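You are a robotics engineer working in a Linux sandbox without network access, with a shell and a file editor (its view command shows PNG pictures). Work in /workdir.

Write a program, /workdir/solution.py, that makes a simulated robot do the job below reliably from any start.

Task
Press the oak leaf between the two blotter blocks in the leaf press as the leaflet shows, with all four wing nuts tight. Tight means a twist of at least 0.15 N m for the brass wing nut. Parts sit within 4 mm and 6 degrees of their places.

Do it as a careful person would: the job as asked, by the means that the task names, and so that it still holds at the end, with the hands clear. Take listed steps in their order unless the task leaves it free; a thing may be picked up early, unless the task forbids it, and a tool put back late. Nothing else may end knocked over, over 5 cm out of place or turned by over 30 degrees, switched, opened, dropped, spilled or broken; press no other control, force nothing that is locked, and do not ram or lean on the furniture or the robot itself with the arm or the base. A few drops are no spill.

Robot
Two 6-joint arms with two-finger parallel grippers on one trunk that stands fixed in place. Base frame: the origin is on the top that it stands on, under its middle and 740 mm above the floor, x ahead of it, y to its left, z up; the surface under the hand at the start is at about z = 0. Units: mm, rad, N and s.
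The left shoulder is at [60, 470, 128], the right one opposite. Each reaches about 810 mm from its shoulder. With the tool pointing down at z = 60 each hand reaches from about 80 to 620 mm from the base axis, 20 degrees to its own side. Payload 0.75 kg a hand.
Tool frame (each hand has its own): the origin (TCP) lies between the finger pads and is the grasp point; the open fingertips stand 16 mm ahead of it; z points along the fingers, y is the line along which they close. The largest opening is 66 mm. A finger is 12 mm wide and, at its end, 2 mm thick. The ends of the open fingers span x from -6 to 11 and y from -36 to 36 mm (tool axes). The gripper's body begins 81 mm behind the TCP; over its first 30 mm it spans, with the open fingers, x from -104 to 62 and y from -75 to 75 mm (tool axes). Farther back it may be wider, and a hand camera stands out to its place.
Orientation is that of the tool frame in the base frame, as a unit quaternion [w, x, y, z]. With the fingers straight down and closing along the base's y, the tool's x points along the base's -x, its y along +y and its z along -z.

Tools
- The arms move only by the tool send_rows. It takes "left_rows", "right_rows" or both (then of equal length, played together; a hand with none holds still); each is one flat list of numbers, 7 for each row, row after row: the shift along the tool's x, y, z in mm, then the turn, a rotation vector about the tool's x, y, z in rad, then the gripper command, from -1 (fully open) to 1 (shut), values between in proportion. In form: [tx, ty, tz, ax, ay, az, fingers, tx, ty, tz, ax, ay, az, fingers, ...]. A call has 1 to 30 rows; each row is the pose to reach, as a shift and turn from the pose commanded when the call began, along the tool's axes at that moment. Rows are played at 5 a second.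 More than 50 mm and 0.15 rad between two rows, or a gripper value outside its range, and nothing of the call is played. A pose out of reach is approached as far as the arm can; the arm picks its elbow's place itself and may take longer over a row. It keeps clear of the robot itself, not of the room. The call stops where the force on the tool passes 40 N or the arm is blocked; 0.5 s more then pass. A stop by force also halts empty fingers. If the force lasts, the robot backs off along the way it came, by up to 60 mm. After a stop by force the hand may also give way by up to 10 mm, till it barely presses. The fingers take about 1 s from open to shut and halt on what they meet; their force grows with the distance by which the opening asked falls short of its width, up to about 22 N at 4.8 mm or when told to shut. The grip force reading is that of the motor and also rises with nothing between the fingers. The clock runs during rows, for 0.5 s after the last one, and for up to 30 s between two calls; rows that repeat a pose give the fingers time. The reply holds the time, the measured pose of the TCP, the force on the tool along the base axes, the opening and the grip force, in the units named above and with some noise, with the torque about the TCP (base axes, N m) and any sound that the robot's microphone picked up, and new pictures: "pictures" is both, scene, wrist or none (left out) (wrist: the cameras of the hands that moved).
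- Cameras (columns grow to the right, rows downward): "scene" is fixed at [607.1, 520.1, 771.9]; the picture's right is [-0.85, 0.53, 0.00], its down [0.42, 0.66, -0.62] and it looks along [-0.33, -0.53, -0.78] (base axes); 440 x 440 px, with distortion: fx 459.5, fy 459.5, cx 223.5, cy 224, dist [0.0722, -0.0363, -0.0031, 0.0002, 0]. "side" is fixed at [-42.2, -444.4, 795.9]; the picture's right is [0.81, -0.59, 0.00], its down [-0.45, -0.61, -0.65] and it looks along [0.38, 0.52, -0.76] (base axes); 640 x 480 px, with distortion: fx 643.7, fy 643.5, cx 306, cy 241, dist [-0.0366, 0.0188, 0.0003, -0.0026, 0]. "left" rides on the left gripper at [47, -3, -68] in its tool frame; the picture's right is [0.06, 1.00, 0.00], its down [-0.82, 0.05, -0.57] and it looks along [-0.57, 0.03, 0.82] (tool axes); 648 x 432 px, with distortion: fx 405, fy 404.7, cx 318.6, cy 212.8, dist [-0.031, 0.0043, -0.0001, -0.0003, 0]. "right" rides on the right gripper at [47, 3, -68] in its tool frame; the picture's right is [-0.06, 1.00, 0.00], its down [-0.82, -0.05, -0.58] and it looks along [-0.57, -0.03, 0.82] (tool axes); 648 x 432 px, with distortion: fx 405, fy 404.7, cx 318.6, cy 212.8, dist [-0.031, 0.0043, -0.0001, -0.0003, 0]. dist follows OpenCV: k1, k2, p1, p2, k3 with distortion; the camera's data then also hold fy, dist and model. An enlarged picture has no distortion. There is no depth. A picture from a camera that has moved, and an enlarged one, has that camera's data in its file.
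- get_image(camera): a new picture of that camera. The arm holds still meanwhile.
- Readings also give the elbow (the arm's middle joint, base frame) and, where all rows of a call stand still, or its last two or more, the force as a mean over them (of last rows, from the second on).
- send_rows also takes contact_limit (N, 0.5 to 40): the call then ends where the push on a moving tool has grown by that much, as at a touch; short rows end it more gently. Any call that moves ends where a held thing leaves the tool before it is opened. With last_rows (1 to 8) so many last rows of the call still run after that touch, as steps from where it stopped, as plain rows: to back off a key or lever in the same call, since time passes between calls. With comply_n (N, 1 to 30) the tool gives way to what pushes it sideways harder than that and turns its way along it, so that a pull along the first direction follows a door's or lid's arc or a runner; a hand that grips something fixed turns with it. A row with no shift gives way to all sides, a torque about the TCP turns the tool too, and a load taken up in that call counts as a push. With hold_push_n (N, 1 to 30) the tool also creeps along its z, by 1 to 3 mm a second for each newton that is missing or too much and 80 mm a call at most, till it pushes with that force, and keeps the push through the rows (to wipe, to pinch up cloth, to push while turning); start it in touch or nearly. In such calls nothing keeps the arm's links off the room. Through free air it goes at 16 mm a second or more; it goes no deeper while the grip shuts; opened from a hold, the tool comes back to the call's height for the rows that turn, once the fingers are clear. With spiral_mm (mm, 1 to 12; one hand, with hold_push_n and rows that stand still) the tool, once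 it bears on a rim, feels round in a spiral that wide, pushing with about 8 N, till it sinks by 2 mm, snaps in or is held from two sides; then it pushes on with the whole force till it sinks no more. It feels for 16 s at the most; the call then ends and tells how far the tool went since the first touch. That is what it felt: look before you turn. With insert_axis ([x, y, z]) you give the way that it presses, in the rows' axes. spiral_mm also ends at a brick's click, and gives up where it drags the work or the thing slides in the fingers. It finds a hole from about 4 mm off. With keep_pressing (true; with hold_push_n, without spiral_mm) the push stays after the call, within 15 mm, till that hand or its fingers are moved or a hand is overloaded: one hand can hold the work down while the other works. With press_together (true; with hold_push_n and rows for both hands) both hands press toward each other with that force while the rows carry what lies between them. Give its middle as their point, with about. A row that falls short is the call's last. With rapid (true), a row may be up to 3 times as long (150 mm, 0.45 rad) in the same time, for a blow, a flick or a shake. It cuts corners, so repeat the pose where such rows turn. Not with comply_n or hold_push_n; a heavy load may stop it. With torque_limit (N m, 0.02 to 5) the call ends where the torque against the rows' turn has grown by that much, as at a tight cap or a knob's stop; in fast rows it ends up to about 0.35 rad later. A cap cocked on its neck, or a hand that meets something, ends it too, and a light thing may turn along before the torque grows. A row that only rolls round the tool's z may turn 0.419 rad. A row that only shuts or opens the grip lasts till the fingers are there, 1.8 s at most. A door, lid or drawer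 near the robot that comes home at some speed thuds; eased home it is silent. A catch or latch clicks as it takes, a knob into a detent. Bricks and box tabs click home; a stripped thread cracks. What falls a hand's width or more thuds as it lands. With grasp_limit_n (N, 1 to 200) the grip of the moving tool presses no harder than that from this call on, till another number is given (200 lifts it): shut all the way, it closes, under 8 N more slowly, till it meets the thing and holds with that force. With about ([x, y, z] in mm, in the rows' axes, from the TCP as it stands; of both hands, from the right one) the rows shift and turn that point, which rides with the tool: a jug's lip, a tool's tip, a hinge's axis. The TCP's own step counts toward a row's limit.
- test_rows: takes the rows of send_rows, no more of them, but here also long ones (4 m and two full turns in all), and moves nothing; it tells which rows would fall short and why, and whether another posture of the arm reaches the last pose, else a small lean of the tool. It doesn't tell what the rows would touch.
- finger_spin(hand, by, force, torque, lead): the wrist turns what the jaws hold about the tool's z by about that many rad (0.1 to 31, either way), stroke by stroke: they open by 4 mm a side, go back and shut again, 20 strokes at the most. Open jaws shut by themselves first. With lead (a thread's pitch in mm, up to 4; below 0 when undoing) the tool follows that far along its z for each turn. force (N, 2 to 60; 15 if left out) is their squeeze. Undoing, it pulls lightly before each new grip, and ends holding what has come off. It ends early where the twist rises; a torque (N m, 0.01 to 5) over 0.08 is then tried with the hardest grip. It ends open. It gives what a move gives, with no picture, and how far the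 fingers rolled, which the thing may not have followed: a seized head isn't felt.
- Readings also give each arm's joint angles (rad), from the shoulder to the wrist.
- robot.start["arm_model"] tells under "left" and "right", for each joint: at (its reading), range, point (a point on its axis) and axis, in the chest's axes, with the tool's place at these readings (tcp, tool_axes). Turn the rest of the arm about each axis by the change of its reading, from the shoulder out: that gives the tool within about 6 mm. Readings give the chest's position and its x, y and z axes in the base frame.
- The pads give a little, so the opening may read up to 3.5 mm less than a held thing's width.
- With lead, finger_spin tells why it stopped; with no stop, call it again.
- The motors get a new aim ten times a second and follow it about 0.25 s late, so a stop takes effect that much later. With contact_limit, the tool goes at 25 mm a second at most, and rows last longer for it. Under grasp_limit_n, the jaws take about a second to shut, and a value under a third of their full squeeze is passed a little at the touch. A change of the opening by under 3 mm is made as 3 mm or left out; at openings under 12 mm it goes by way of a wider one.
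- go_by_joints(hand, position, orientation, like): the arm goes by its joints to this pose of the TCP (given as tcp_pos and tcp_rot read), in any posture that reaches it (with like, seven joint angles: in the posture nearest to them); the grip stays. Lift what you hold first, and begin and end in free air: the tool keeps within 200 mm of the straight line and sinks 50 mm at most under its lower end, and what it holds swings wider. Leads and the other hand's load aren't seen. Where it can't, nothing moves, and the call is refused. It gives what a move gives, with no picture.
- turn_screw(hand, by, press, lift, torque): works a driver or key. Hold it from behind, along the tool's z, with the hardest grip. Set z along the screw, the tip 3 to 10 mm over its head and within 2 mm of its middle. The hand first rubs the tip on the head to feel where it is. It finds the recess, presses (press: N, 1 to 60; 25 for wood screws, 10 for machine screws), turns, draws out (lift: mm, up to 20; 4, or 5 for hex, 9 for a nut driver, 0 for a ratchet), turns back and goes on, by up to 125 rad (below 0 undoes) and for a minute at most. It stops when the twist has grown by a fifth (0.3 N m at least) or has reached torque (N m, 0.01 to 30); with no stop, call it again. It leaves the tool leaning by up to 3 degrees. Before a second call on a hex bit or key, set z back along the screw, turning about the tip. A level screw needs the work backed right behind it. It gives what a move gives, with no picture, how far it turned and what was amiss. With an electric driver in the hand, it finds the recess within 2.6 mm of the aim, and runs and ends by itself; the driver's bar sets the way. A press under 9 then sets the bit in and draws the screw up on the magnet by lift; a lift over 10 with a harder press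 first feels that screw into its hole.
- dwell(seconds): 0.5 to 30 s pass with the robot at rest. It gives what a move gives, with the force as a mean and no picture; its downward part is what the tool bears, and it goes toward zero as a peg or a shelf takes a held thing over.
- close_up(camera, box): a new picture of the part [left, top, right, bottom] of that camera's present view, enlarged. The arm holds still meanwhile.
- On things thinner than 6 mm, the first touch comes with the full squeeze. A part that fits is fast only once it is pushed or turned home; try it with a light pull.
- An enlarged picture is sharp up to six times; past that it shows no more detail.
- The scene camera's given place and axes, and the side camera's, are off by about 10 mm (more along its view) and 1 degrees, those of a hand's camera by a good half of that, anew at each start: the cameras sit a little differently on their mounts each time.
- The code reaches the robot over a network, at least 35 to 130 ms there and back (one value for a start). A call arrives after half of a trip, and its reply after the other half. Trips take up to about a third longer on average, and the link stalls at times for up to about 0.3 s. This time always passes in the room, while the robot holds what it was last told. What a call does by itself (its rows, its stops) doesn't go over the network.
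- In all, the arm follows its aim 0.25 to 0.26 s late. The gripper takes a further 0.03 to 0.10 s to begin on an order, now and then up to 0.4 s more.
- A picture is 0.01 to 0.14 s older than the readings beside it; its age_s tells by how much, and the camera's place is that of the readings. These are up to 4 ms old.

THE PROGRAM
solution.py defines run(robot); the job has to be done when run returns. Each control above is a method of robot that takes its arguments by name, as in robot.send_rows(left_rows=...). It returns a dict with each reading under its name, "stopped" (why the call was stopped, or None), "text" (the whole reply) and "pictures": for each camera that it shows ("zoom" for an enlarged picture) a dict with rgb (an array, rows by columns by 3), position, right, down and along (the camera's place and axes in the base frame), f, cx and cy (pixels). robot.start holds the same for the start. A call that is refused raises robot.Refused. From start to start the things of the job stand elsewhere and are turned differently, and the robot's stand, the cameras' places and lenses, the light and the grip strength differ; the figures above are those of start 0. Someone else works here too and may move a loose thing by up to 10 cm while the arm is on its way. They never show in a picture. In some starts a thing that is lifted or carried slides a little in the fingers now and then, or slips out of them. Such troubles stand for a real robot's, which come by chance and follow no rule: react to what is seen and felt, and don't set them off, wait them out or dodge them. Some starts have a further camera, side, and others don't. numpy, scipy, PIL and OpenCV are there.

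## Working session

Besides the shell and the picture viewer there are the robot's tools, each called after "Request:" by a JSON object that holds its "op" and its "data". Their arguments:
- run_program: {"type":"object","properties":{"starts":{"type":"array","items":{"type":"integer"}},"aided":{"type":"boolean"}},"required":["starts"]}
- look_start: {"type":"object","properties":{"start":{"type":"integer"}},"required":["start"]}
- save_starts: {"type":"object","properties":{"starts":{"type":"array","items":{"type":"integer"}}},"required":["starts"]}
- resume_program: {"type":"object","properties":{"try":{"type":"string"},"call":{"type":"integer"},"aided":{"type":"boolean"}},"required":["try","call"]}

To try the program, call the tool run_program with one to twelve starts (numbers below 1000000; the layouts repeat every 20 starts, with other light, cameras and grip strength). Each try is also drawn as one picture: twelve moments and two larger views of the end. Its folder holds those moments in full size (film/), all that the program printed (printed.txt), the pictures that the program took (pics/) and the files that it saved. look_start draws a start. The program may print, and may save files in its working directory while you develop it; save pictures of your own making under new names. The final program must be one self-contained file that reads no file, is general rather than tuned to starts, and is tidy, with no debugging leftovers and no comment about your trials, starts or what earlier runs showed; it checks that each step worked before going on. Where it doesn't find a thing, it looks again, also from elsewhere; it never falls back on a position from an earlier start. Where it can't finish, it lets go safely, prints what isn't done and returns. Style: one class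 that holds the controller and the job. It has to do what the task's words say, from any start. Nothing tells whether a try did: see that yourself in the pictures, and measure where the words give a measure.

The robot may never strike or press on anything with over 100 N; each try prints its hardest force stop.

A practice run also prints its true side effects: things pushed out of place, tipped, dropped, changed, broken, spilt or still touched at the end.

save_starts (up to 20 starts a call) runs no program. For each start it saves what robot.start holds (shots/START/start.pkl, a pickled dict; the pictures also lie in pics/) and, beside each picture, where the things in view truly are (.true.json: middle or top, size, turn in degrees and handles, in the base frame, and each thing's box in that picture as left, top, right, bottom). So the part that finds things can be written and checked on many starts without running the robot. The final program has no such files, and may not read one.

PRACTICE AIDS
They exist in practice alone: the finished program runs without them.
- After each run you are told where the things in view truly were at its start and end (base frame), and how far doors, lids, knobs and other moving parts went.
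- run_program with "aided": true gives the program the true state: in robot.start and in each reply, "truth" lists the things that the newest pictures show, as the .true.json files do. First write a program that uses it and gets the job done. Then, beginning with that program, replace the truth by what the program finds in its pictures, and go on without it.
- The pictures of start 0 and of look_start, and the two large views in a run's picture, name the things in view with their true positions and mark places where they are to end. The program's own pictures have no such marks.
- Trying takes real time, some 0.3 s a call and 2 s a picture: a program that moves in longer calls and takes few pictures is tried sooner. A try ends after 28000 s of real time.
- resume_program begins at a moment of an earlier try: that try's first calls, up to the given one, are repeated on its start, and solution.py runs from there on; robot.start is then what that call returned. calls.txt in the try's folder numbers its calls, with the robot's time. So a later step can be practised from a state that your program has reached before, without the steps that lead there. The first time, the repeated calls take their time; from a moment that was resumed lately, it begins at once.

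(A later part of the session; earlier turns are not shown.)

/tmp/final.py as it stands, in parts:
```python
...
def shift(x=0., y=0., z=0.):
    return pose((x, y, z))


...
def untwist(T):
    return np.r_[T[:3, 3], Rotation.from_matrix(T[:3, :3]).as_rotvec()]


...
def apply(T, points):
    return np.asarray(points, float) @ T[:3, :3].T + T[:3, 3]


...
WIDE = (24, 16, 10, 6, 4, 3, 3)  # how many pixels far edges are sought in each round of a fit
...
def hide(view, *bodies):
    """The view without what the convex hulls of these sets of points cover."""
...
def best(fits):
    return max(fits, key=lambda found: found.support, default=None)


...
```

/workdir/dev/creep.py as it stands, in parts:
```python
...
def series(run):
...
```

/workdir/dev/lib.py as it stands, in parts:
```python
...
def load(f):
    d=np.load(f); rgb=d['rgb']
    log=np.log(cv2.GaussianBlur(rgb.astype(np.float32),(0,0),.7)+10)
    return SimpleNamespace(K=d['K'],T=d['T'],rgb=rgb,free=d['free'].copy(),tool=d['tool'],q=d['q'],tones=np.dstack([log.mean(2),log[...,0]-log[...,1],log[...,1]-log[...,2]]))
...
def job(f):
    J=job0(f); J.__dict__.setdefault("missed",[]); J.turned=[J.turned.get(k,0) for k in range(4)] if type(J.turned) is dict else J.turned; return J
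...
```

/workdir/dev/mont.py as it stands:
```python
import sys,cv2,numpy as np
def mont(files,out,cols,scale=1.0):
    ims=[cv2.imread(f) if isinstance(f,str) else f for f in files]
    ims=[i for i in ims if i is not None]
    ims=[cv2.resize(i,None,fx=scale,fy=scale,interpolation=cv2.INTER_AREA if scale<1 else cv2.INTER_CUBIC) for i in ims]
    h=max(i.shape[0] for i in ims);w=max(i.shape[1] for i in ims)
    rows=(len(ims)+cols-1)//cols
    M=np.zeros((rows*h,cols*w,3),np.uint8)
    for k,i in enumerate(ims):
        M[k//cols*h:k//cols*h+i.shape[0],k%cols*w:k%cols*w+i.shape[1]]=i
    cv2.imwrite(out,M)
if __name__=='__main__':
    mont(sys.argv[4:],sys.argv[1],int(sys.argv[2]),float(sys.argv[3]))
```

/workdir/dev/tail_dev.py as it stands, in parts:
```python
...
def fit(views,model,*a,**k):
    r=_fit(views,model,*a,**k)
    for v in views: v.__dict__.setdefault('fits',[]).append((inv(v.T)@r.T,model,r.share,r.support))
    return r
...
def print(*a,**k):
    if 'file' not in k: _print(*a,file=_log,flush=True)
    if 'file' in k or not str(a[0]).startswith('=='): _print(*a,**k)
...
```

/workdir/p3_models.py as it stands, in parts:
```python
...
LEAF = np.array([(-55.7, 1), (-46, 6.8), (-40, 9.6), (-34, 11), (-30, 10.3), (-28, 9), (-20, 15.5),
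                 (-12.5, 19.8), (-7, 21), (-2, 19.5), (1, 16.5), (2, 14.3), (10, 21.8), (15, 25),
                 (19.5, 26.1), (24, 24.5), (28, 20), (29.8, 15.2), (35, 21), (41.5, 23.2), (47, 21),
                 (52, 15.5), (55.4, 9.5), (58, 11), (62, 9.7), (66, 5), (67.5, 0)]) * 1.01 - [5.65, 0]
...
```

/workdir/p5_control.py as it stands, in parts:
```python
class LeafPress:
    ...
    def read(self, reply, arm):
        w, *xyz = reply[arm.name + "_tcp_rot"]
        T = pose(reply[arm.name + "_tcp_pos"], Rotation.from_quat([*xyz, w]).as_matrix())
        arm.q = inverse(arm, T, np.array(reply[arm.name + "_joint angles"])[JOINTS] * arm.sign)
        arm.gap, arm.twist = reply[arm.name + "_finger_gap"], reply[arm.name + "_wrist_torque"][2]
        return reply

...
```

```bash
cd /workdir && cat > dev/low.py <<'E'
import sys,re; sys.path.insert(0,'/workdir/dev')
from lib import *
for d in sorted(sum((glob.glob('/workdir/runs/'+a) for a in sys.argv[1:]),[])):
    L=open(d+'/log.txt').read(); steps=[(a,b,int(c)) for a,b,c in re.findall(r'== (\w+) (\[.*?\]) call (\d+)',L)]
    out=[]
    for name in('leaf','upper'):
        n=[s[2] for s in steps if name in s[1]][0]; J=job(d[14:]+'/c%d'%n); f=d+'/v%03d.npz'%n
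        if not os.path.exists(f): continue
        v=load(f); T=J.base@shift(z=9)
        if name=='upper': v=hide(v,apply(J.parts[1].T,np.c_[np.vstack([LEAF,LEAF*[1,-1]]),np.zeros(2*len(LEAF))]))
        r=best(fit([v],blotter_model,T,[4,4,3,.01,.01,.05],re_,T@shift(y=y)) for y in(0,-4,4) for re_ in(WIDE,WIDE[3:]))
        out.append('%.2f %s'%(r.share,untwist(inv(T)@r.T)[[0,1,5]]*[1,1,57]))
    print(d[-12:],*out,sep=' | ')
E
python3 dev/low.py '078_*'; sed -n '/find_nuts/,$p' runs/078_start267/log.txt | grep -E "==|Try|tighten|slipped" | cut -c1-150 | sed 's/ real.*//' | tr '\n' ';'
```

```text
078_start261 | 1.00 [ 0.44 -0.39 -0.17] | 1.00 [ 0.61 -1.29 -0.67]
078_start262 | 1.00 [ 0.31 -0.13  0.04] | 1.00 [ 0.41 -0.12  0.02]
078_start263 | 1.00 [ 0.06 -0.11 -0.12] | 1.00 [ 0.08 -0.13 -0.12]
078_start265 | 1.00 [-0.22  0.23 -0.31] | 1.00 [-0.32  0.23 -0.27]
078_start267 | 1.00 [ 1.4  -0.54 -0.38] | 1.00 [ 1.34 -0.62 -0.15]
078_start269 | 1.00 [ 0.31 -0.09 -0.05] | 1.00 [ 0.32 -0.13 -0.05]
078_start270 | 1.00 [-1.24 -0.91  0.13] | 1.00 [-1.16 -0.9   0.13]
078_start272 | 1.00 [ 1.39  0.02 -0.06] | 1.00 [ 1.32  0.01 -0.05]
078_start273 | 1.00 [ 0.49 -0.78  0.16] | 1.00 [ 0.49 -0.83  0.16]
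078_start275 | 1.00 [ 1.75 -0.47 -0.05] | 1.00 [ 1.33  1.2  -1.14]
078_start276 | 1.00 [0.5  0.1  0.07] | 1.00 [0.65 0.11 0.06]
078_start283 | 1.00 [ 1.04 -0.48 -0.47] | 1.00 [ 0.39  0.11 -0.26]
== find_nuts [] call 181 t 321;== add_nut [] call 183 t 323;== add_nut [] call 209 t 375;== run_down [2] call 238 t 413;== add_nut [] call 323 t 537;== add_nut [] call 345 t 572;Trying again: the right arm was stopped: stopped in row 9 (right hand): the held thing left the tool; the commanded pose is now the measured one;== run_down [3] call 399 t 663;== find_nuts [] call 494 t 801;== add_nut [] call 499 t 809;== run_down [1] call 527 t 854;== add_nut [] call 602 t 968;== run_down [0] call 632 t 1013;== tighten [] call 705 t 1126;  tighten 0 35.19 -> 36.64 False;== tighten [] call 749 t 1163;  tighten 2 35.20 -> 36.63 False;== tighten [] call 791 t 1203;  tighten 1 35.20 -> 36.78 False;== tighten [] call 829 t 1237;  tighten 3 35.20 -> 36.63 False;== tighten [] call 865 t 1275;  tighten 0 36.65 -> 38.07 False;== tighten [] call 901 t 1311;  tighten 2 36.63 -> 38.00 False;== tighten [] call 940 t 1347;  tighten 1 36.79 -> 38.23 False;== tighten [] call 978 t 1381;  tighten 3 36.64 -> 38.00 False;== tighten [] call 1016 t 1420;  slipped None [0.01, -0.06, 0.01, 0.03, 0.14, 0.27, 0.29, 0.28, 0.31, 0.27, -0.01, 0.0] 19.4;Trying again: the fingers slipped off a wing nut;== tighten [] call 1056 t 1462;  tighten 2 37.98 -> 38.16 True;== tighten [] call 1085 t 1493;  slipped stopped in row 1 (right hand): the held thing left the tool; the commanded pose is now the measured one [0.15, 0.2, 0.24, 0.25, 0.26, 0.23, ;Trying again: the fingers slipped off a wing nut;== tighten [] call 1124 t 1532;  tighten 3 37.97 -> 38.24 True;== tighten [] call 1156 t 1568;  tighten 0 38.39 -> 38.70 True;==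 tighten [] call 1191 t 1599;  tighten 2 38.17 -> 38.23 True;== tighten [] call 1214 t 1621;  tighten 1 38.70 -> 38.75 True;== tighten [] call 1237 t 1644;  tighten 3 38.24 -> 38.25 True;
```

```bash
cd /workdir/dev && cat > creep3.py <<'E'
from creep import *
import warnings,glob; warnings.simplefilter('ignore')
for d in sorted(sum((glob.glob('/workdir/runs/'+a) for a in sys.argv[1:]),[])):
    run=d[14:]; S=series(run); L=open(d+'/log.txt').read()
    steps=[(a,int(c)) for a,b,c in re.findall(r'== (\w+) (\[.*?\]) call (\d+)',L)]
    c0=[c for a,c in steps if a=='find_nuts'][0]; c1=[c for a,c in steps if a=='tighten'][0]; c2=S[-1,0]
    cp=[c for a,c in steps if a=='add_part'][-1]
    edges=[(cp,cp+8),(c0,c0+20),(c1-80,c1),((c1+c2)/2-40,(c1+c2)/2+40),(c2-60,c2)]; out=''
    for a,b in edges:
        m=(S[:,0]>a)&(S[:,0]<=b); v=np.nanmean(S[m,5:11],0)
        out+=' |'+' '.join('%4.1f,%4.1f'%tuple(v[i:i+2]) for i in (0,4))
    print(run[-3:],out)
E
python3 creep3.py '075_*'
```

```text
200  | 0.0, 0.0  0.0, 0.0 | 0.0, 0.0  0.0, 0.0 | 0.5,-0.1 -0.6,-0.9 |-0.1,-0.9 -1.1,-0.8 | 0.6,-0.1 -1.3,-0.9
201  |-1.4,-0.2 -0.8, 0.6 |-1.4,-0.2 -0.2, 1.4 |-2.1, 0.5 -2.9, 1.1 |-1.8, 0.2 -2.6, 0.8 |-2.0, 0.3 -2.4, 1.5
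202  |-1.0,-0.1  0.1,-1.0 |-1.0,-0.1  0.0, 0.0 |-0.1, 0.7 -1.1, 0.6 |-1.1, 0.8 -1.1, 0.8 |-1.1, 0.9 -1.1, 0.9
203  | 0.0, 0.0  1.3, 1.8 | 0.0, 0.0  1.3, 1.8 | 0.6, 0.3  1.0, 2.8 | 0.2, 0.0  1.2, 1.9 | 0.0,-0.1  0.9, 2.5
205  | 0.0, 0.0 -1.0, 0.3 | 0.0, 0.0 -1.0, 0.3 |-0.4, 0.5 -0.1, 1.4 | 0.2, 0.9  0.5, 1.8 | 0.2, 0.7  0.5, 1.6
206  | 0.5, 0.9 -0.3, 1.4 | 0.5, 0.9 -0.3, 1.4 | 1.2,-1.9  0.3,-1.5 | 0.7,-0.8 -0.7,-1.2 | 0.4,-1.4 -1.2,-1.6
207  |-1.9,-1.2 -1.0,-0.1 |-1.9,-0.6 -1.0,-0.1 |-1.0,-0.5 -1.0,-0.1 |-1.9,-0.7 -1.0,-0.1 |-2.0,-0.2 -1.3,-0.2
209  |-1.0, 0.0 -1.0, 1.0 |-1.0, 0.0 -1.0, 1.0 | 0.0, 1.0  0.0, 2.0 | 0.1,-0.6  0.2,-0.8 | 1.0, 0.0  1.0,-1.0
210  | 0.0, 0.0  0.0, 0.0 | 0.0, 0.0 -0.9, 0.5 | 0.5,-1.2 -0.9, 0.5 | 0.4,-1.3 -1.0,-0.6 | 0.2,-0.1 -0.7, 0.3
213  |-0.1,-1.0  0.0, 0.0 |-0.1,-1.0  0.0, 0.0 |-1.0, 0.1 -0.9, 1.1 |-0.7, 0.1 -0.0, 1.1 |-0.2, 0.2 -0.2, 1.0
216  |-1.8,-1.3  0.0, 0.0 |-1.8,-1.3  0.0, 0.0 |-1.7,-0.3 -1.4,-0.2 |-0.9,-1.0 -0.9,-0.6 |-0.9,-0.4 -1.0,-0.2
217  |-1.1,-0.9  0.0, 0.0 |-1.1,-0.9  0.1, 1.0 |-1.0, 0.1 -0.9, 1.1 |-1.0,-0.2 -0.9, 0.8 |-1.0,-0.2 -0.9, 1.1
```

```bash
cd /workdir && ls && wc -l p*.py
```

```text
bak
dev
old
p1_geom.py
p2_vision.py
p3_models.py
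p4_space.py
p5_control.py
p6_job.py
p7_nuts.py
pics
runs
shots
solution.py
start0
  168 p1_geom.py
  275 p2_vision.py
  188 p3_models.py
   24 p4_space.py
  316 p5_control.py
  428 p6_job.py
  448 p7_nuts.py
 1847 total
```

```bash
cd /workdir && cat p6_job.py
```

```text
    # --------------------------------------------------------------------------- handling

    def over_press(self, points):
        return (abs(apply(inv(self.base), points)[..., :2]) < [105, 55]).all(-1)

    def floor(self, point):
        """The height of what lies under a point."""
        return self.top()[2, 3] if self.over_press(point) else BOARD_TOP

    def holds(self, arm, slack=0):
        """Whether the fingers are as far apart as their load is wide."""
        grip = arm.load.grip
        return max(0 if grip.rough else grip.width - 5.5 - slack, .8) < arm.gap < grip.width + 3

    def take(self, arm, part, grip):
        """Pick up a part, with the hand in front of it."""
        self.set_gap(arm, grip.opening)
        self.move(arm, part.T @ grip.T @ shift(z=-14))
        if grip.push:
            self.sink(arm, part.T @ grip.T, 6, grip.push)
        else:
            self.approach(arm, part.T @ grip.T, .7)
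            self.settle(arm, part.T @ grip.T, 1.8)
        LOG(" at", untwist(inv(part.T @ grip.T) @ self.tool(arm))[:3])
        self.set_gap(arm, SHUT, grasp_limit_n=part.squeeze)
        part.grip, part.held, arm.load = grip, inv(self.tool(arm)) @ part.T, part
        LOG(" gap", arm.gap, grip.width)
        if not self.holds(arm):
            arm.load = None
            raise RuntimeError(f"the fingers missed the {part.name}")
        self.lift(arm, 22)

    def inspect(self, arm):
        """Measure how the load sits in the fingers, and return the view of all else."""
        view, part = self.look(arm), arm.load
        fits = []
        for deeper in (0, 4, 8):
            if not fits or best(fits).share < .65:
                guess = view.tool @ shift(z=-deeper) @ part.held
                fits += [fit([view], part.model, guess, [3, 3, 2, .06, .06, .06], WIDE, shift(x, y) @ guess)
                         for x, y in product((-3, 0, 3), repeat=2)]
        found = best(fits)
        LOG(" held", part.name, round(found.share, 2), untwist(inv(view.tool @ part.held) @ found.T) * [1, 1, 1, 57, 57, 57], arm.gap)
        if found.share < .35 or not self.holds(arm, 4):
            raise RuntimeError(f"the {part.name} has slipped")
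        part.held = inv(view.tool) @ found.T
        return hide(view, apply(found.T, part.points))

    def release(self, arm, height, back=0):
        """Open the fingers a little, draw them back and take the hand up."""
        arm.load = None
        gap = arm.gap
        for more in (4.5, 11):  # in two steps, as a light part may spring aside
            self.set_gap(arm, min(gap + more, OPEN), grasp_limit_n=200)
        if back:
            self.move(arm, self.tool(arm) @ shift(z=-back), speed=.3)
        self.lift(arm, 12, .3)
        self.lift(arm, height - 12, 1)

    def put_back(self, arm):
        """Put the load back where it was taken, unless it is a nut that sits on its stud."""
        part, T = arm.load, self.tool(arm)
        if not self.holds(arm, 8):
            way = (part.T - T)[:2, 3]  # the hand went on a little after it lost the part
            part.T = shift(*T[:2, 3] + way * 45 / max(norm(way), 45), BASE_TOP)
            self.fallen += [part.T[:3, 3]] * (part.model is nut_model)
        elif all(norm(T[:3, 3] - self.tip(stud)) > 32 for stud in self.mounted):
            self.lift(arm, max(130 - T[2, 3], 5))
            self.cross(arm, shift(z=25) @ part.T @ inv(part.held))
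            with suppress(RuntimeError):
                self.approach(arm, shift(z=2) @ part.T @ inv(part.held), 1)
            self.anchor(arm)

    def withdraw(self):
        """Free the hands and take them away."""
        for arm in self.arms:
            if not arm.parked:
                self.anchor(arm)
                if arm.load:
                    self.put_back(arm)
                self.release(arm, 40, 15)
                self.park(arm)

    def recover(self):
        """Free the hands, and look anew for what may have moved."""
        self.withdraw()
        self.loose = []
        if self.calibrated:
            with suppress(RuntimeError):  # a fallen part may cover it
                self.find_press(self.nearest(self.base[:3, 3]))

    # -------------------------------------------------------------------------- the press

    def fit_press(self, view, base):
        """Fit the press as it is now to a view, beginning with the base at this pose."""
        rise = inv(self.base) @ self.top()
        if self.closed():
            view = hide(view, *[apply(base @ T, NUT_POINTS) for T in self.mounted.values()])
            found = fit([view], plate_model, base @ rise, [5, 5, .2, .005, .005, .04], WIDE)
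            found.T[2, 3] = self.top()[2, 3]
        else:
            view = hide(view, *[apply(base @ rise, box_points(74, 28, rise[2, 3]))] * bool(self.stack))
            found, rise = fit([view], base_model, base, [5, 5, 3, .01, .01, .04], WIDE), np.eye(4)
        found.T = levelled(found.T) @ inv(rise)
        return found

    def refit_press(self, view, support=30):
        """Correct the press's pose by a view, and tell whether the view shows it well enough."""
        found = self.fit_press(view, self.base)
        LOG(" press", round(found.share, 2), round(found.support), untwist(inv(self.base) @ found.T)[[0, 1, 2, 5]] * [1, 1, 1, 57])
        shown = found.share > (.55 if self.closed() else .42) and found.support > support
        if shown:
            self.base = found.T
        return shown

    def find_press(self, arm):
        """Find the press again, which may have been moved."""
        model, z = (plate_model, self.top()[2, 3]) if self.closed() else (base_model, BASE_TOP)
        for place in [self.base[:2, 3]] + MIDDLE:
            view = self.overlook(arm, (*place, z), 270)
            fits = [self.fit_press(view, self.base)]
            if fits[0].share < .75:
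                fits += [self.fit_press(view, shift(z=self.base[2, 3] - z) @ same_way(guess, self.base))
                         for guess in candidates(view, model, (*place, z), 4)]
            found = best(fits)
            moved = norm(found.T[:2, 3] - self.base[:2, 3])
            LOG(" find press", round(found.share, 2), round(found.support), show(found.T))
            if found.share > (.6 if moved > 4 else .45) and found.support > 80:
                for part in self.stack:
                    part.T = found.T @ inv(self.base) @ part.T
                self.base, self.origin = found.T, found.T[:2, 3] if moved > 20 else self.origin
                return
        raise RuntimeError("the press was not found")

    # ------------------------------------------------------------------ finding flat parts

    def ranked(self, part, views, guesses, spread, share):
        """The fits to views that may be this part and not a thing like it, the likeliest first."""
        others = [self.base] + [other.T for other in self.parts
                                if other is not part and other.model is part.model and other.T is not None]
        near = (self.base if part.T is None else part.T)[:3, 3]
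        whole = len(views) * sum(len(group[0]) for group in part.model(np.array([0, 0, 1e4])))
        reaches = (32,) * (len(views) > 1) + WIDE[1:]
        fits = [fit(views, part.model, guess, spread, reaches) for guess in guesses]
        fits = [found for found in fits if found.share > share and found.support > .65 * share * whole]
        fits.sort(key=lambda found: norm(found.T[:3, 3] - near) / 1200 + .15 * tilt_of(found.T)
                  - found.support / whole)
        return [found for k, found in enumerate(fits)
                if not any(norm((rival.T - found.T)[:3, 3]) < 15 for rival in fits[:k] * (len(views) > 1))
                and not any((abs(untwist(inv(same_way(T, found.T)) @ found.T))
                             < [90, 12, 5.5, .2, .1, .2]).all() for T in others)]

    def find_level(self, part, view, place):
        """The pose of a flat part that lies level in a view, or None."""
        guesses = candidates(view, part.model, place, 4, part.period)
        fits = self.ranked(part, [view], guesses, [8, 8, 8, .04, .04, .08], .75)
        LOG("  level", ["%.2f %d %.3f" % (f.share, f.support, tilt_of(f.T)) for f in fits[:2]])
        return levelled(fits[0].T) if fits and tilt_of(fits[0].T) < .06 else None

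    def find_slanted(self, part, views, place):
        """The pose of a flat part that lies anyhow in two views, or None."""
        spread, guesses = [20, 20, 20, .3, .3, .2], []
        for view in views:
            poses = candidates(view, part.model, place, 4, part.period)
            poses += slanted_candidates(view, part.model, place, part.period)
            guesses += [found.T for found in self.ranked(part, [view], poses, spread, .35)[:8]]
        fits = self.ranked(part, views, guesses, spread, .65)
        LOG("  slanted", ["%.2f %d" % (f.share, f.support) for f in fits[:4]])
        if not fits:
            return None
        return levelled(fits[0].T) if tilt_of(fits[0].T) < .05 else fits[0].T

    def find_near(self, arm, part, place):
        """The pose of a flat part that shows around a place, or None."""
        view = self.overlook(arm, place, 300)
        T = None if self.doubt else self.find_level(part, view, place)
        if T is None:
            T = self.find_slanted(part, [view, self.overlook(arm, place, 300, view)], place)
        return T

    def find(self, arm, part):
        """Search for a flat part, first where it was last seen, and at last with the other arm."""
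        places = [(arm, (x, y * arm.side, part.rest)) for x, y in SIDE]
        if part.T is not None:
            other = self.left if arm is self.right else self.right
            places = [(arm, part.T[:3, 3]), (arm, self.top()[:3, 3]), *places, (other, self.top()[:3, 3])]
        for arm, place in places:
            T = self.find_near(arm, part, place)
            if T is not None and norm(T[:3, 3] - place) > 70:  # look again with it in the middle
                T = self.find_near(arm, part, T[:3, 3])
            if T is not None:
                part.T, part.home = T, levelled(T) if part.home is None else part.home
                LOG(part.name, show(T))
                return
        raise RuntimeError(f"the {part.name} was not found")

    def arm_by(self, part):
        """The arm on whose side a flat part is laid out."""
        return self.right if part.model is plate_model else self.left

    def take_stock(self):
        """See where the flat parts lie. The leaflet stands beyond them."""
        for part in self.parts:
            self.find(self.arm_by(part), part)
            self.wall = max(self.wall, min(part.T[0, 3] + 65, 510))
        self.doubt = False

    # ---------------------------------------------------------------- handling flat parts

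    def edge_grips(self, part, handles):
        """The grips across a flat part at these handles, each with how bad it is."""
        for x, z, width in handles:
            ends = apply(part.T, [(x, width / 2, z), (x, -width / 2, z)])
            depth = np.clip(min(end[2] - self.floor(end) for end in ends) + 1, 2, part.depth)
            push = 3 * (part.model is leaf_model and depth < part.depth)
            for yaw in np.arange(0, 2 * np.pi, np.pi / 12 if part.model is plate_model else np.pi):
                for lean in np.radians([0, 10, -10, 20, -20, 30, -30, 38]):
                    aside = 4 - 3.5 * np.sign(lean * push)  # on the ground only the lower corner grips
                    yield (make_grip(grasp((x, 0, z), yaw, lean, depth, aside), width, push),
                           8 * abs(lean) + abs(np.sin(yaw)) + abs(x) / 15)

    def face_grips(self, part):
        """The grips on both faces of a flat part, over one of its long edges, each with how bad it is."""
        for (x, _, width), side in product(part.handles, (1, -1)):
            edge = shift(x, side * width / 2, -part.thickness / 2) @ turn(x=-side * np.pi / 2)
            for yaw, lean in product((0, np.pi), np.radians([0, 20, -20])):
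                yield (make_grip(edge @ grasp((0, 0, 0), yaw, lean, 11), part.thickness, side=side),
                       2 + 4 * abs(lean) + abs(x) / 15)

    def plan_carry(self, arm, part):
        """The best grip and the best way round for a part on the stack, if it can go there at once."""
        plans = []
        for grip, bad in self.edge_grips(part, part.handles[:1]):
            for place in (shift(z=part.thickness), level(0, 0, part.thickness, np.pi)):
                poses = [shift(z=z) @ T @ grip.T for T in (part.T, self.top() @ place) for z in (7, 40)]
                cost = bad + sum(strain(arm, T)[1] for T in poses)
                if cost < np.inf and all(self.room(T, 66, 0) > -3 for T in poses):
                    plans.append((cost, grip, place))
        return min(plans, key=lambda plan: plan[0])[1:] if plans else None

    def plan_rescue(self, arm, part):
        """The best grip for a part that lies badly and the pose in which to let it go, if there is one."""
        plans, half, floor = [], part.points[:, 1].max(), min(BOARD_TOP, part.T[2, 3] - part.thickness)
        on_blotter = part.model is leaf_model and self.floor(part.T[:3, 3]) > BASE_TOP + 5
        grips = list(self.edge_grips(part, part.handles))
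        for grip, bad in grips + list(self.face_grips(part)) * (part.model is not plate_model):
            poses = [part.T @ grip.T @ shift(z=-back) for back in (0, 10, 25, 45)]
            bad += sum(strain(arm, T)[1] for T in poses[::3]) + 4 * (np.pi - tilt_of(poses[0]))**2
            bad += 6 * tries(part, grip.T[:3, 3])
            bad += 9 * (on_blotter and grip.opening > 56)  # the fingers would close on the blotter
            if bad == np.inf:
                continue
            room = min(self.room(T, grip.opening, floor) for T in poses)
            bad += min(room + 1, 0)**2 / 3
            for way in [np.eye(4), FLIP] * int(room > -4.5):
                goal = part.home @ way
                if grip.side:  # slanted, so that it falls flat on the stack
                    goal = (self.top() @ way @ shift(y=-grip.side * half) @ turn(x=grip.side * .65)
                            @ shift(0, grip.side * half, part.thickness))
                cost = bad + strain(arm, goal @ grip.T)[1]
                if cost < np.inf and self.room(shift(z=5) @ goal @ grip.T, grip.opening) > 0:
                    plans.append((cost, grip, goal))
        LOG(" rescue", ["%.1f %d %d" % (p[0], p[1].side, p[1].T[0, 3]) for p in sorted(plans, key=lambda plan: plan[0])[:12:2]])
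        return min(plans, key=lambda plan: plan[0])[1:] if plans else None

    def nudge(self, arm, part):
        """Push a part away from the press by its edge, with the fingers shut."""
        x, y, _ = apply(inv(self.base), part.T[:3, 3])
        outward, plans = self.base[:2, :2] @ [x if abs(x) > 105 else .7 * x, y], []
        for point, tangent in part.model(np.array([0, 0, 1e4]))[0][0].reshape(-1, 2, 3):
            way = np.cross([0, 0, 1], part.T[:3, :3] @ tangent)
            tips = apply(part.T, point * [1, 1, 0] - [0, 0, 4 + part.thickness / 3]) - 7 * way
            bad = abs(point @ tangent) / 15 - 9 * way[:2] @ outward / norm(outward) + 2 * tries(part, point)
            for yaw, lean in product((np.pi / 2, -np.pi / 2), (0, .35)):
                T = grasp(tips, np.arctan2(way[1], way[0]) + yaw, lean, 0, 4)
                ends = [T, shift(*(36 + 3 * part.thickness) * way) @ T]
                cost = bad + 6 * lean + sum(strain(arm, end)[1] for end in ends)
                if cost < np.inf and all(self.room(shift(z=4) @ end, 0, -9) > 0 for end in ends):
                    plans.append((cost, point, *ends))
        if not plans:
            raise RuntimeError(f"the {part.name} lies out of reach")
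        _, point, begin, end = min(plans, key=lambda plan: plan[0])
        part.tried.append(point)
        self.travel(arm, shift(z=50) @ begin)
        self.set_gap(arm, SHUT, grasp_limit_n=200)
        self.approach(arm, shift(z=6) @ begin, 1)
        self.move(arm, begin, end, speed=.25)
        LOG(" nudged", (inv(part.T) @ begin)[:3, 3], (end - begin)[:3, 3], (self.tool(arm) - end)[:3, 3])
        self.lift(arm, 50)

    def fetch(self, arm, part, grip):
        """Pick up a flat part, after a close look unless that would show it edge on."""
        part.tried.append(grip.T[:3, 3])
        self.travel(arm, part.T @ grip.T @ shift(z=-45))
        if not grip.side:
            found = fit([self.look(arm)], part.model, part.T, [5, 5, 2, .015, .015, .05], WIDE)
            LOG(" refit", round(found.share, 2), round(found.support), untwist(inv(part.T) @ found.T) * [1, 1, 1, 57, 57, 57])
            if found.share < (.5 if len(part.tried) < 2 else .38):
                raise RuntimeError(f"the {part.name} has moved")
            part.T = levelled(found.T) if tilt_of(part.T) < .01 else found.T
        self.take(arm, part, grip)
        part.tried = []

    def rescue(self, arm, part):
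        """Take a part that has fallen or sits badly to where it can be gripped well."""
        plan = self.plan_rescue(arm, part)
        if plan is None or (len(part.tried) % 4 == 3 and not self.over_press(part.T[:3, 3])):
            return self.nudge(arm, part)
        grip, goal = plan
        self.fetch(arm, part, grip)
        part.T = goal
        self.lift(arm, 30)
        self.travel(arm, shift(z=30) @ goal @ inv(part.held))
        if not grip.side:
            with suppress(RuntimeError):  # as a part that hangs aslant has to be put down, too
                self.inspect(arm)
        self.approach(arm, shift(z=2) @ goal @ inv(part.held), 1)
        self.release(arm, 40, 25 * abs(grip.side))

    def check(self, arm, part):
        """Look at a part that was put down, and add it to the stack if it sits well."""
        self.set_gap(arm, OPEN)
        view = self.look(arm)
        found = best(fit([view], part.model, part.T, [4, 4, 3, .01, .01, .05], reaches, part.T @ shift(y=y))
                     for y in (0, -4, 4) for reaches in (WIDE, WIDE[3:]))
        if not self.refit_press(hide(view, apply(found.T, part.points))):
            raise RuntimeError("the press is not where it was")
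        error = untwist(inv(self.top() @ part.place) @ found.T)
        LOG(" check", round(found.share, 2), error[[0, 1, 2, 5]] * [1, 1, 1, 57])
        if found.share < .7 or norm(error[:2]) > min(1.9 + .6 * part.misses, 3.5) or abs(error[5]) > .07:
            part.misses += 1
            raise RuntimeError(f"the {part.name} does not sit in its place")
        self.stack.append(part)

    def review(self, arm):
        """Make sure that the uppermost part in the press still sits well."""
        if self.stack:
            self.find_press(arm)
            self.stack[-1].misses += 1
            self.check(arm, self.stack.pop())
        self.doubt = False

    def lay(self, arm, part):
        """Lay the blotter or leaf in the hand on the stack."""
        over = shift(z=self.tip(0)[2] + 16 - self.top()[2, 3]) @ self.top() @ part.place @ inv(part.held)
        aside = self.base[:2, 1] * np.sign(self.base[:2, 1] @ (arm.shoulder - self.base[:3, 3])[:2])
        self.travel(arm, shift(*55 * aside) @ over)
        found = self.fit_press(self.inspect(arm), self.base)
        LOG(" aside", round(found.share, 2), round(found.support), untwist(inv(self.base) @ found.T)[[0, 1, 5]] * [1, 1, 57])
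        if found.share < .4 or norm(found.T[:3, 3] - self.base[:3, 3]) > 8:
            raise RuntimeError("the press is not where it was")
        self.move(arm, over, shift(z=13) @ self.top() @ part.place @ inv(part.held), speed=.7)
        if not self.refit_press(self.inspect(arm), 12):
            raise RuntimeError("the press is not where it was")
        lowest = apply(inv(part.held), np.vstack(finger_solids(arm.gap)))[:, 2].min()
        goal = shift(z=2 + max(-lowest - part.thickness, 0)) @ self.top() @ part.place
        self.approach(arm, goal @ inv(part.held))
        LOG(" put", untwist(inv(goal) @ self.tool(arm) @ part.held) * [1, 1, 1, 57, 57, 57])
        part.T = self.top() @ part.place
        self.release(arm, 55)
        self.check(arm, part)

    def close(self, arm, plate):
        """Lower the top plate in the hand over the studs."""
        def height():
            return (self.tool(arm) @ plate.held - seat)[2, 3]

        seat, studs = self.top() @ plate.place, self.tip(0)[2] - self.top()[2, 3]
        for _ in range(2):
            self.travel(arm, shift(z=studs + 16) @ seat @ inv(plate.held))
            self.inspect(arm)
            self.sink(arm, shift(z=studs) @ seat @ inv(plate.held), 8, 9)
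            LOG(" in", untwist(inv(seat) @ self.tool(arm) @ plate.held) * [1, 1, 1, 57, 57, 57])
            if height() < studs - 2.5:
                break
        if 8 < height() < studs - 4.5:  # stop short of the blotter, which the held plate would drag
            self.move(arm, shift(z=4.5) @ seat @ inv(plate.held), speed=.15)
        LOG(" seat", untwist(inv(seat) @ self.tool(arm) @ plate.held) * [1, 1, 1, 57, 57, 57])
        if 10 < height() < studs + 4:  # it rests on the studs, so feel round for them
            self.anchor(arm)
            self.play(arm, [[0, 0, 0, 0, 0, 0, SHUT]] * 3, hold_push_n=3, spiral_mm=6,
                      insert_axis=(-self.tool(arm)[2, :3]).tolist())
            self.anchor(arm)
            LOG(" felt", untwist(inv(seat) @ self.tool(arm) @ plate.held) * [1, 1, 1, 57, 57, 57])
        if height() > 10:
            raise RuntimeError("the top plate did not go over the studs")
        plate.T = seat
        self.release(arm, 50)
        view = self.overlook(arm, seat[:3, 3], 250)
        found = best(fit([view], plate_model, seat, [4, 4, 4, .04, .04, .04], reaches)
                     for reaches in (WIDE, WIDE[3:]))
        LOG(" plate", round(found.share, 2), untwist(inv(seat) @ found.T) * [1, 1, 1, 57, 57, 57])
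        if found.share < .55 or not self.accept_plate(plate, found.T):
            raise RuntimeError("the top plate does not lie flat on the blotter")

    def accept_plate(self, plate, T):
        """Add the top plate to the stack if it lies flat on it at this pose, and tell whether it does."""
        T, height = same_way(T, self.base), BASE_TOP + sum(part.thickness for part in self.parts)
        error = untwist(inv(level(*self.base[:2, 3], height, yaw_of(self.base))) @ T)
        if (abs(error) < [12, 12, 4, .06, .06, .1]).all():
            self.stack.append(plate)
            self.base = level(*T[:2, 3], BASE_TOP, yaw_of(T))
        return self.closed()

    def add_part(self, part):
        """Take the next flat part a step further on its way into the press."""
        arm = self.arm_by(part)
        if arm is self.right and not self.doubt:
            self.find_press(arm)
        self.find(arm, part)
        if arm is self.right and self.accept_plate(part, part.T):
            return
        plan = self.plan_carry(arm, part)
        at_home = norm((part.T - part.home)[:2, 3]) <= 12
        on_press = self.over_press(apply(part.T, part.points)).any() and not at_home
        if plan is None or on_press or tilt_of(part.T) > .5 or len(part.tried) > 1:
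            self.doubt = True
            self.rescue(arm, part)
        elif self.doubt:
            self.review(arm)
        else:
            grip, part.place = plan
            if arm is self.right:  # the plate will hide the studs, so measure them now, in the same posture
                self.travel(arm, shift(z=70) @ self.top() @ part.place @ grip.T)
                self.refit_press(self.look(arm))
            self.fetch(arm, part, grip)
            (self.close if arm is self.right else self.lay)(arm, part)
```

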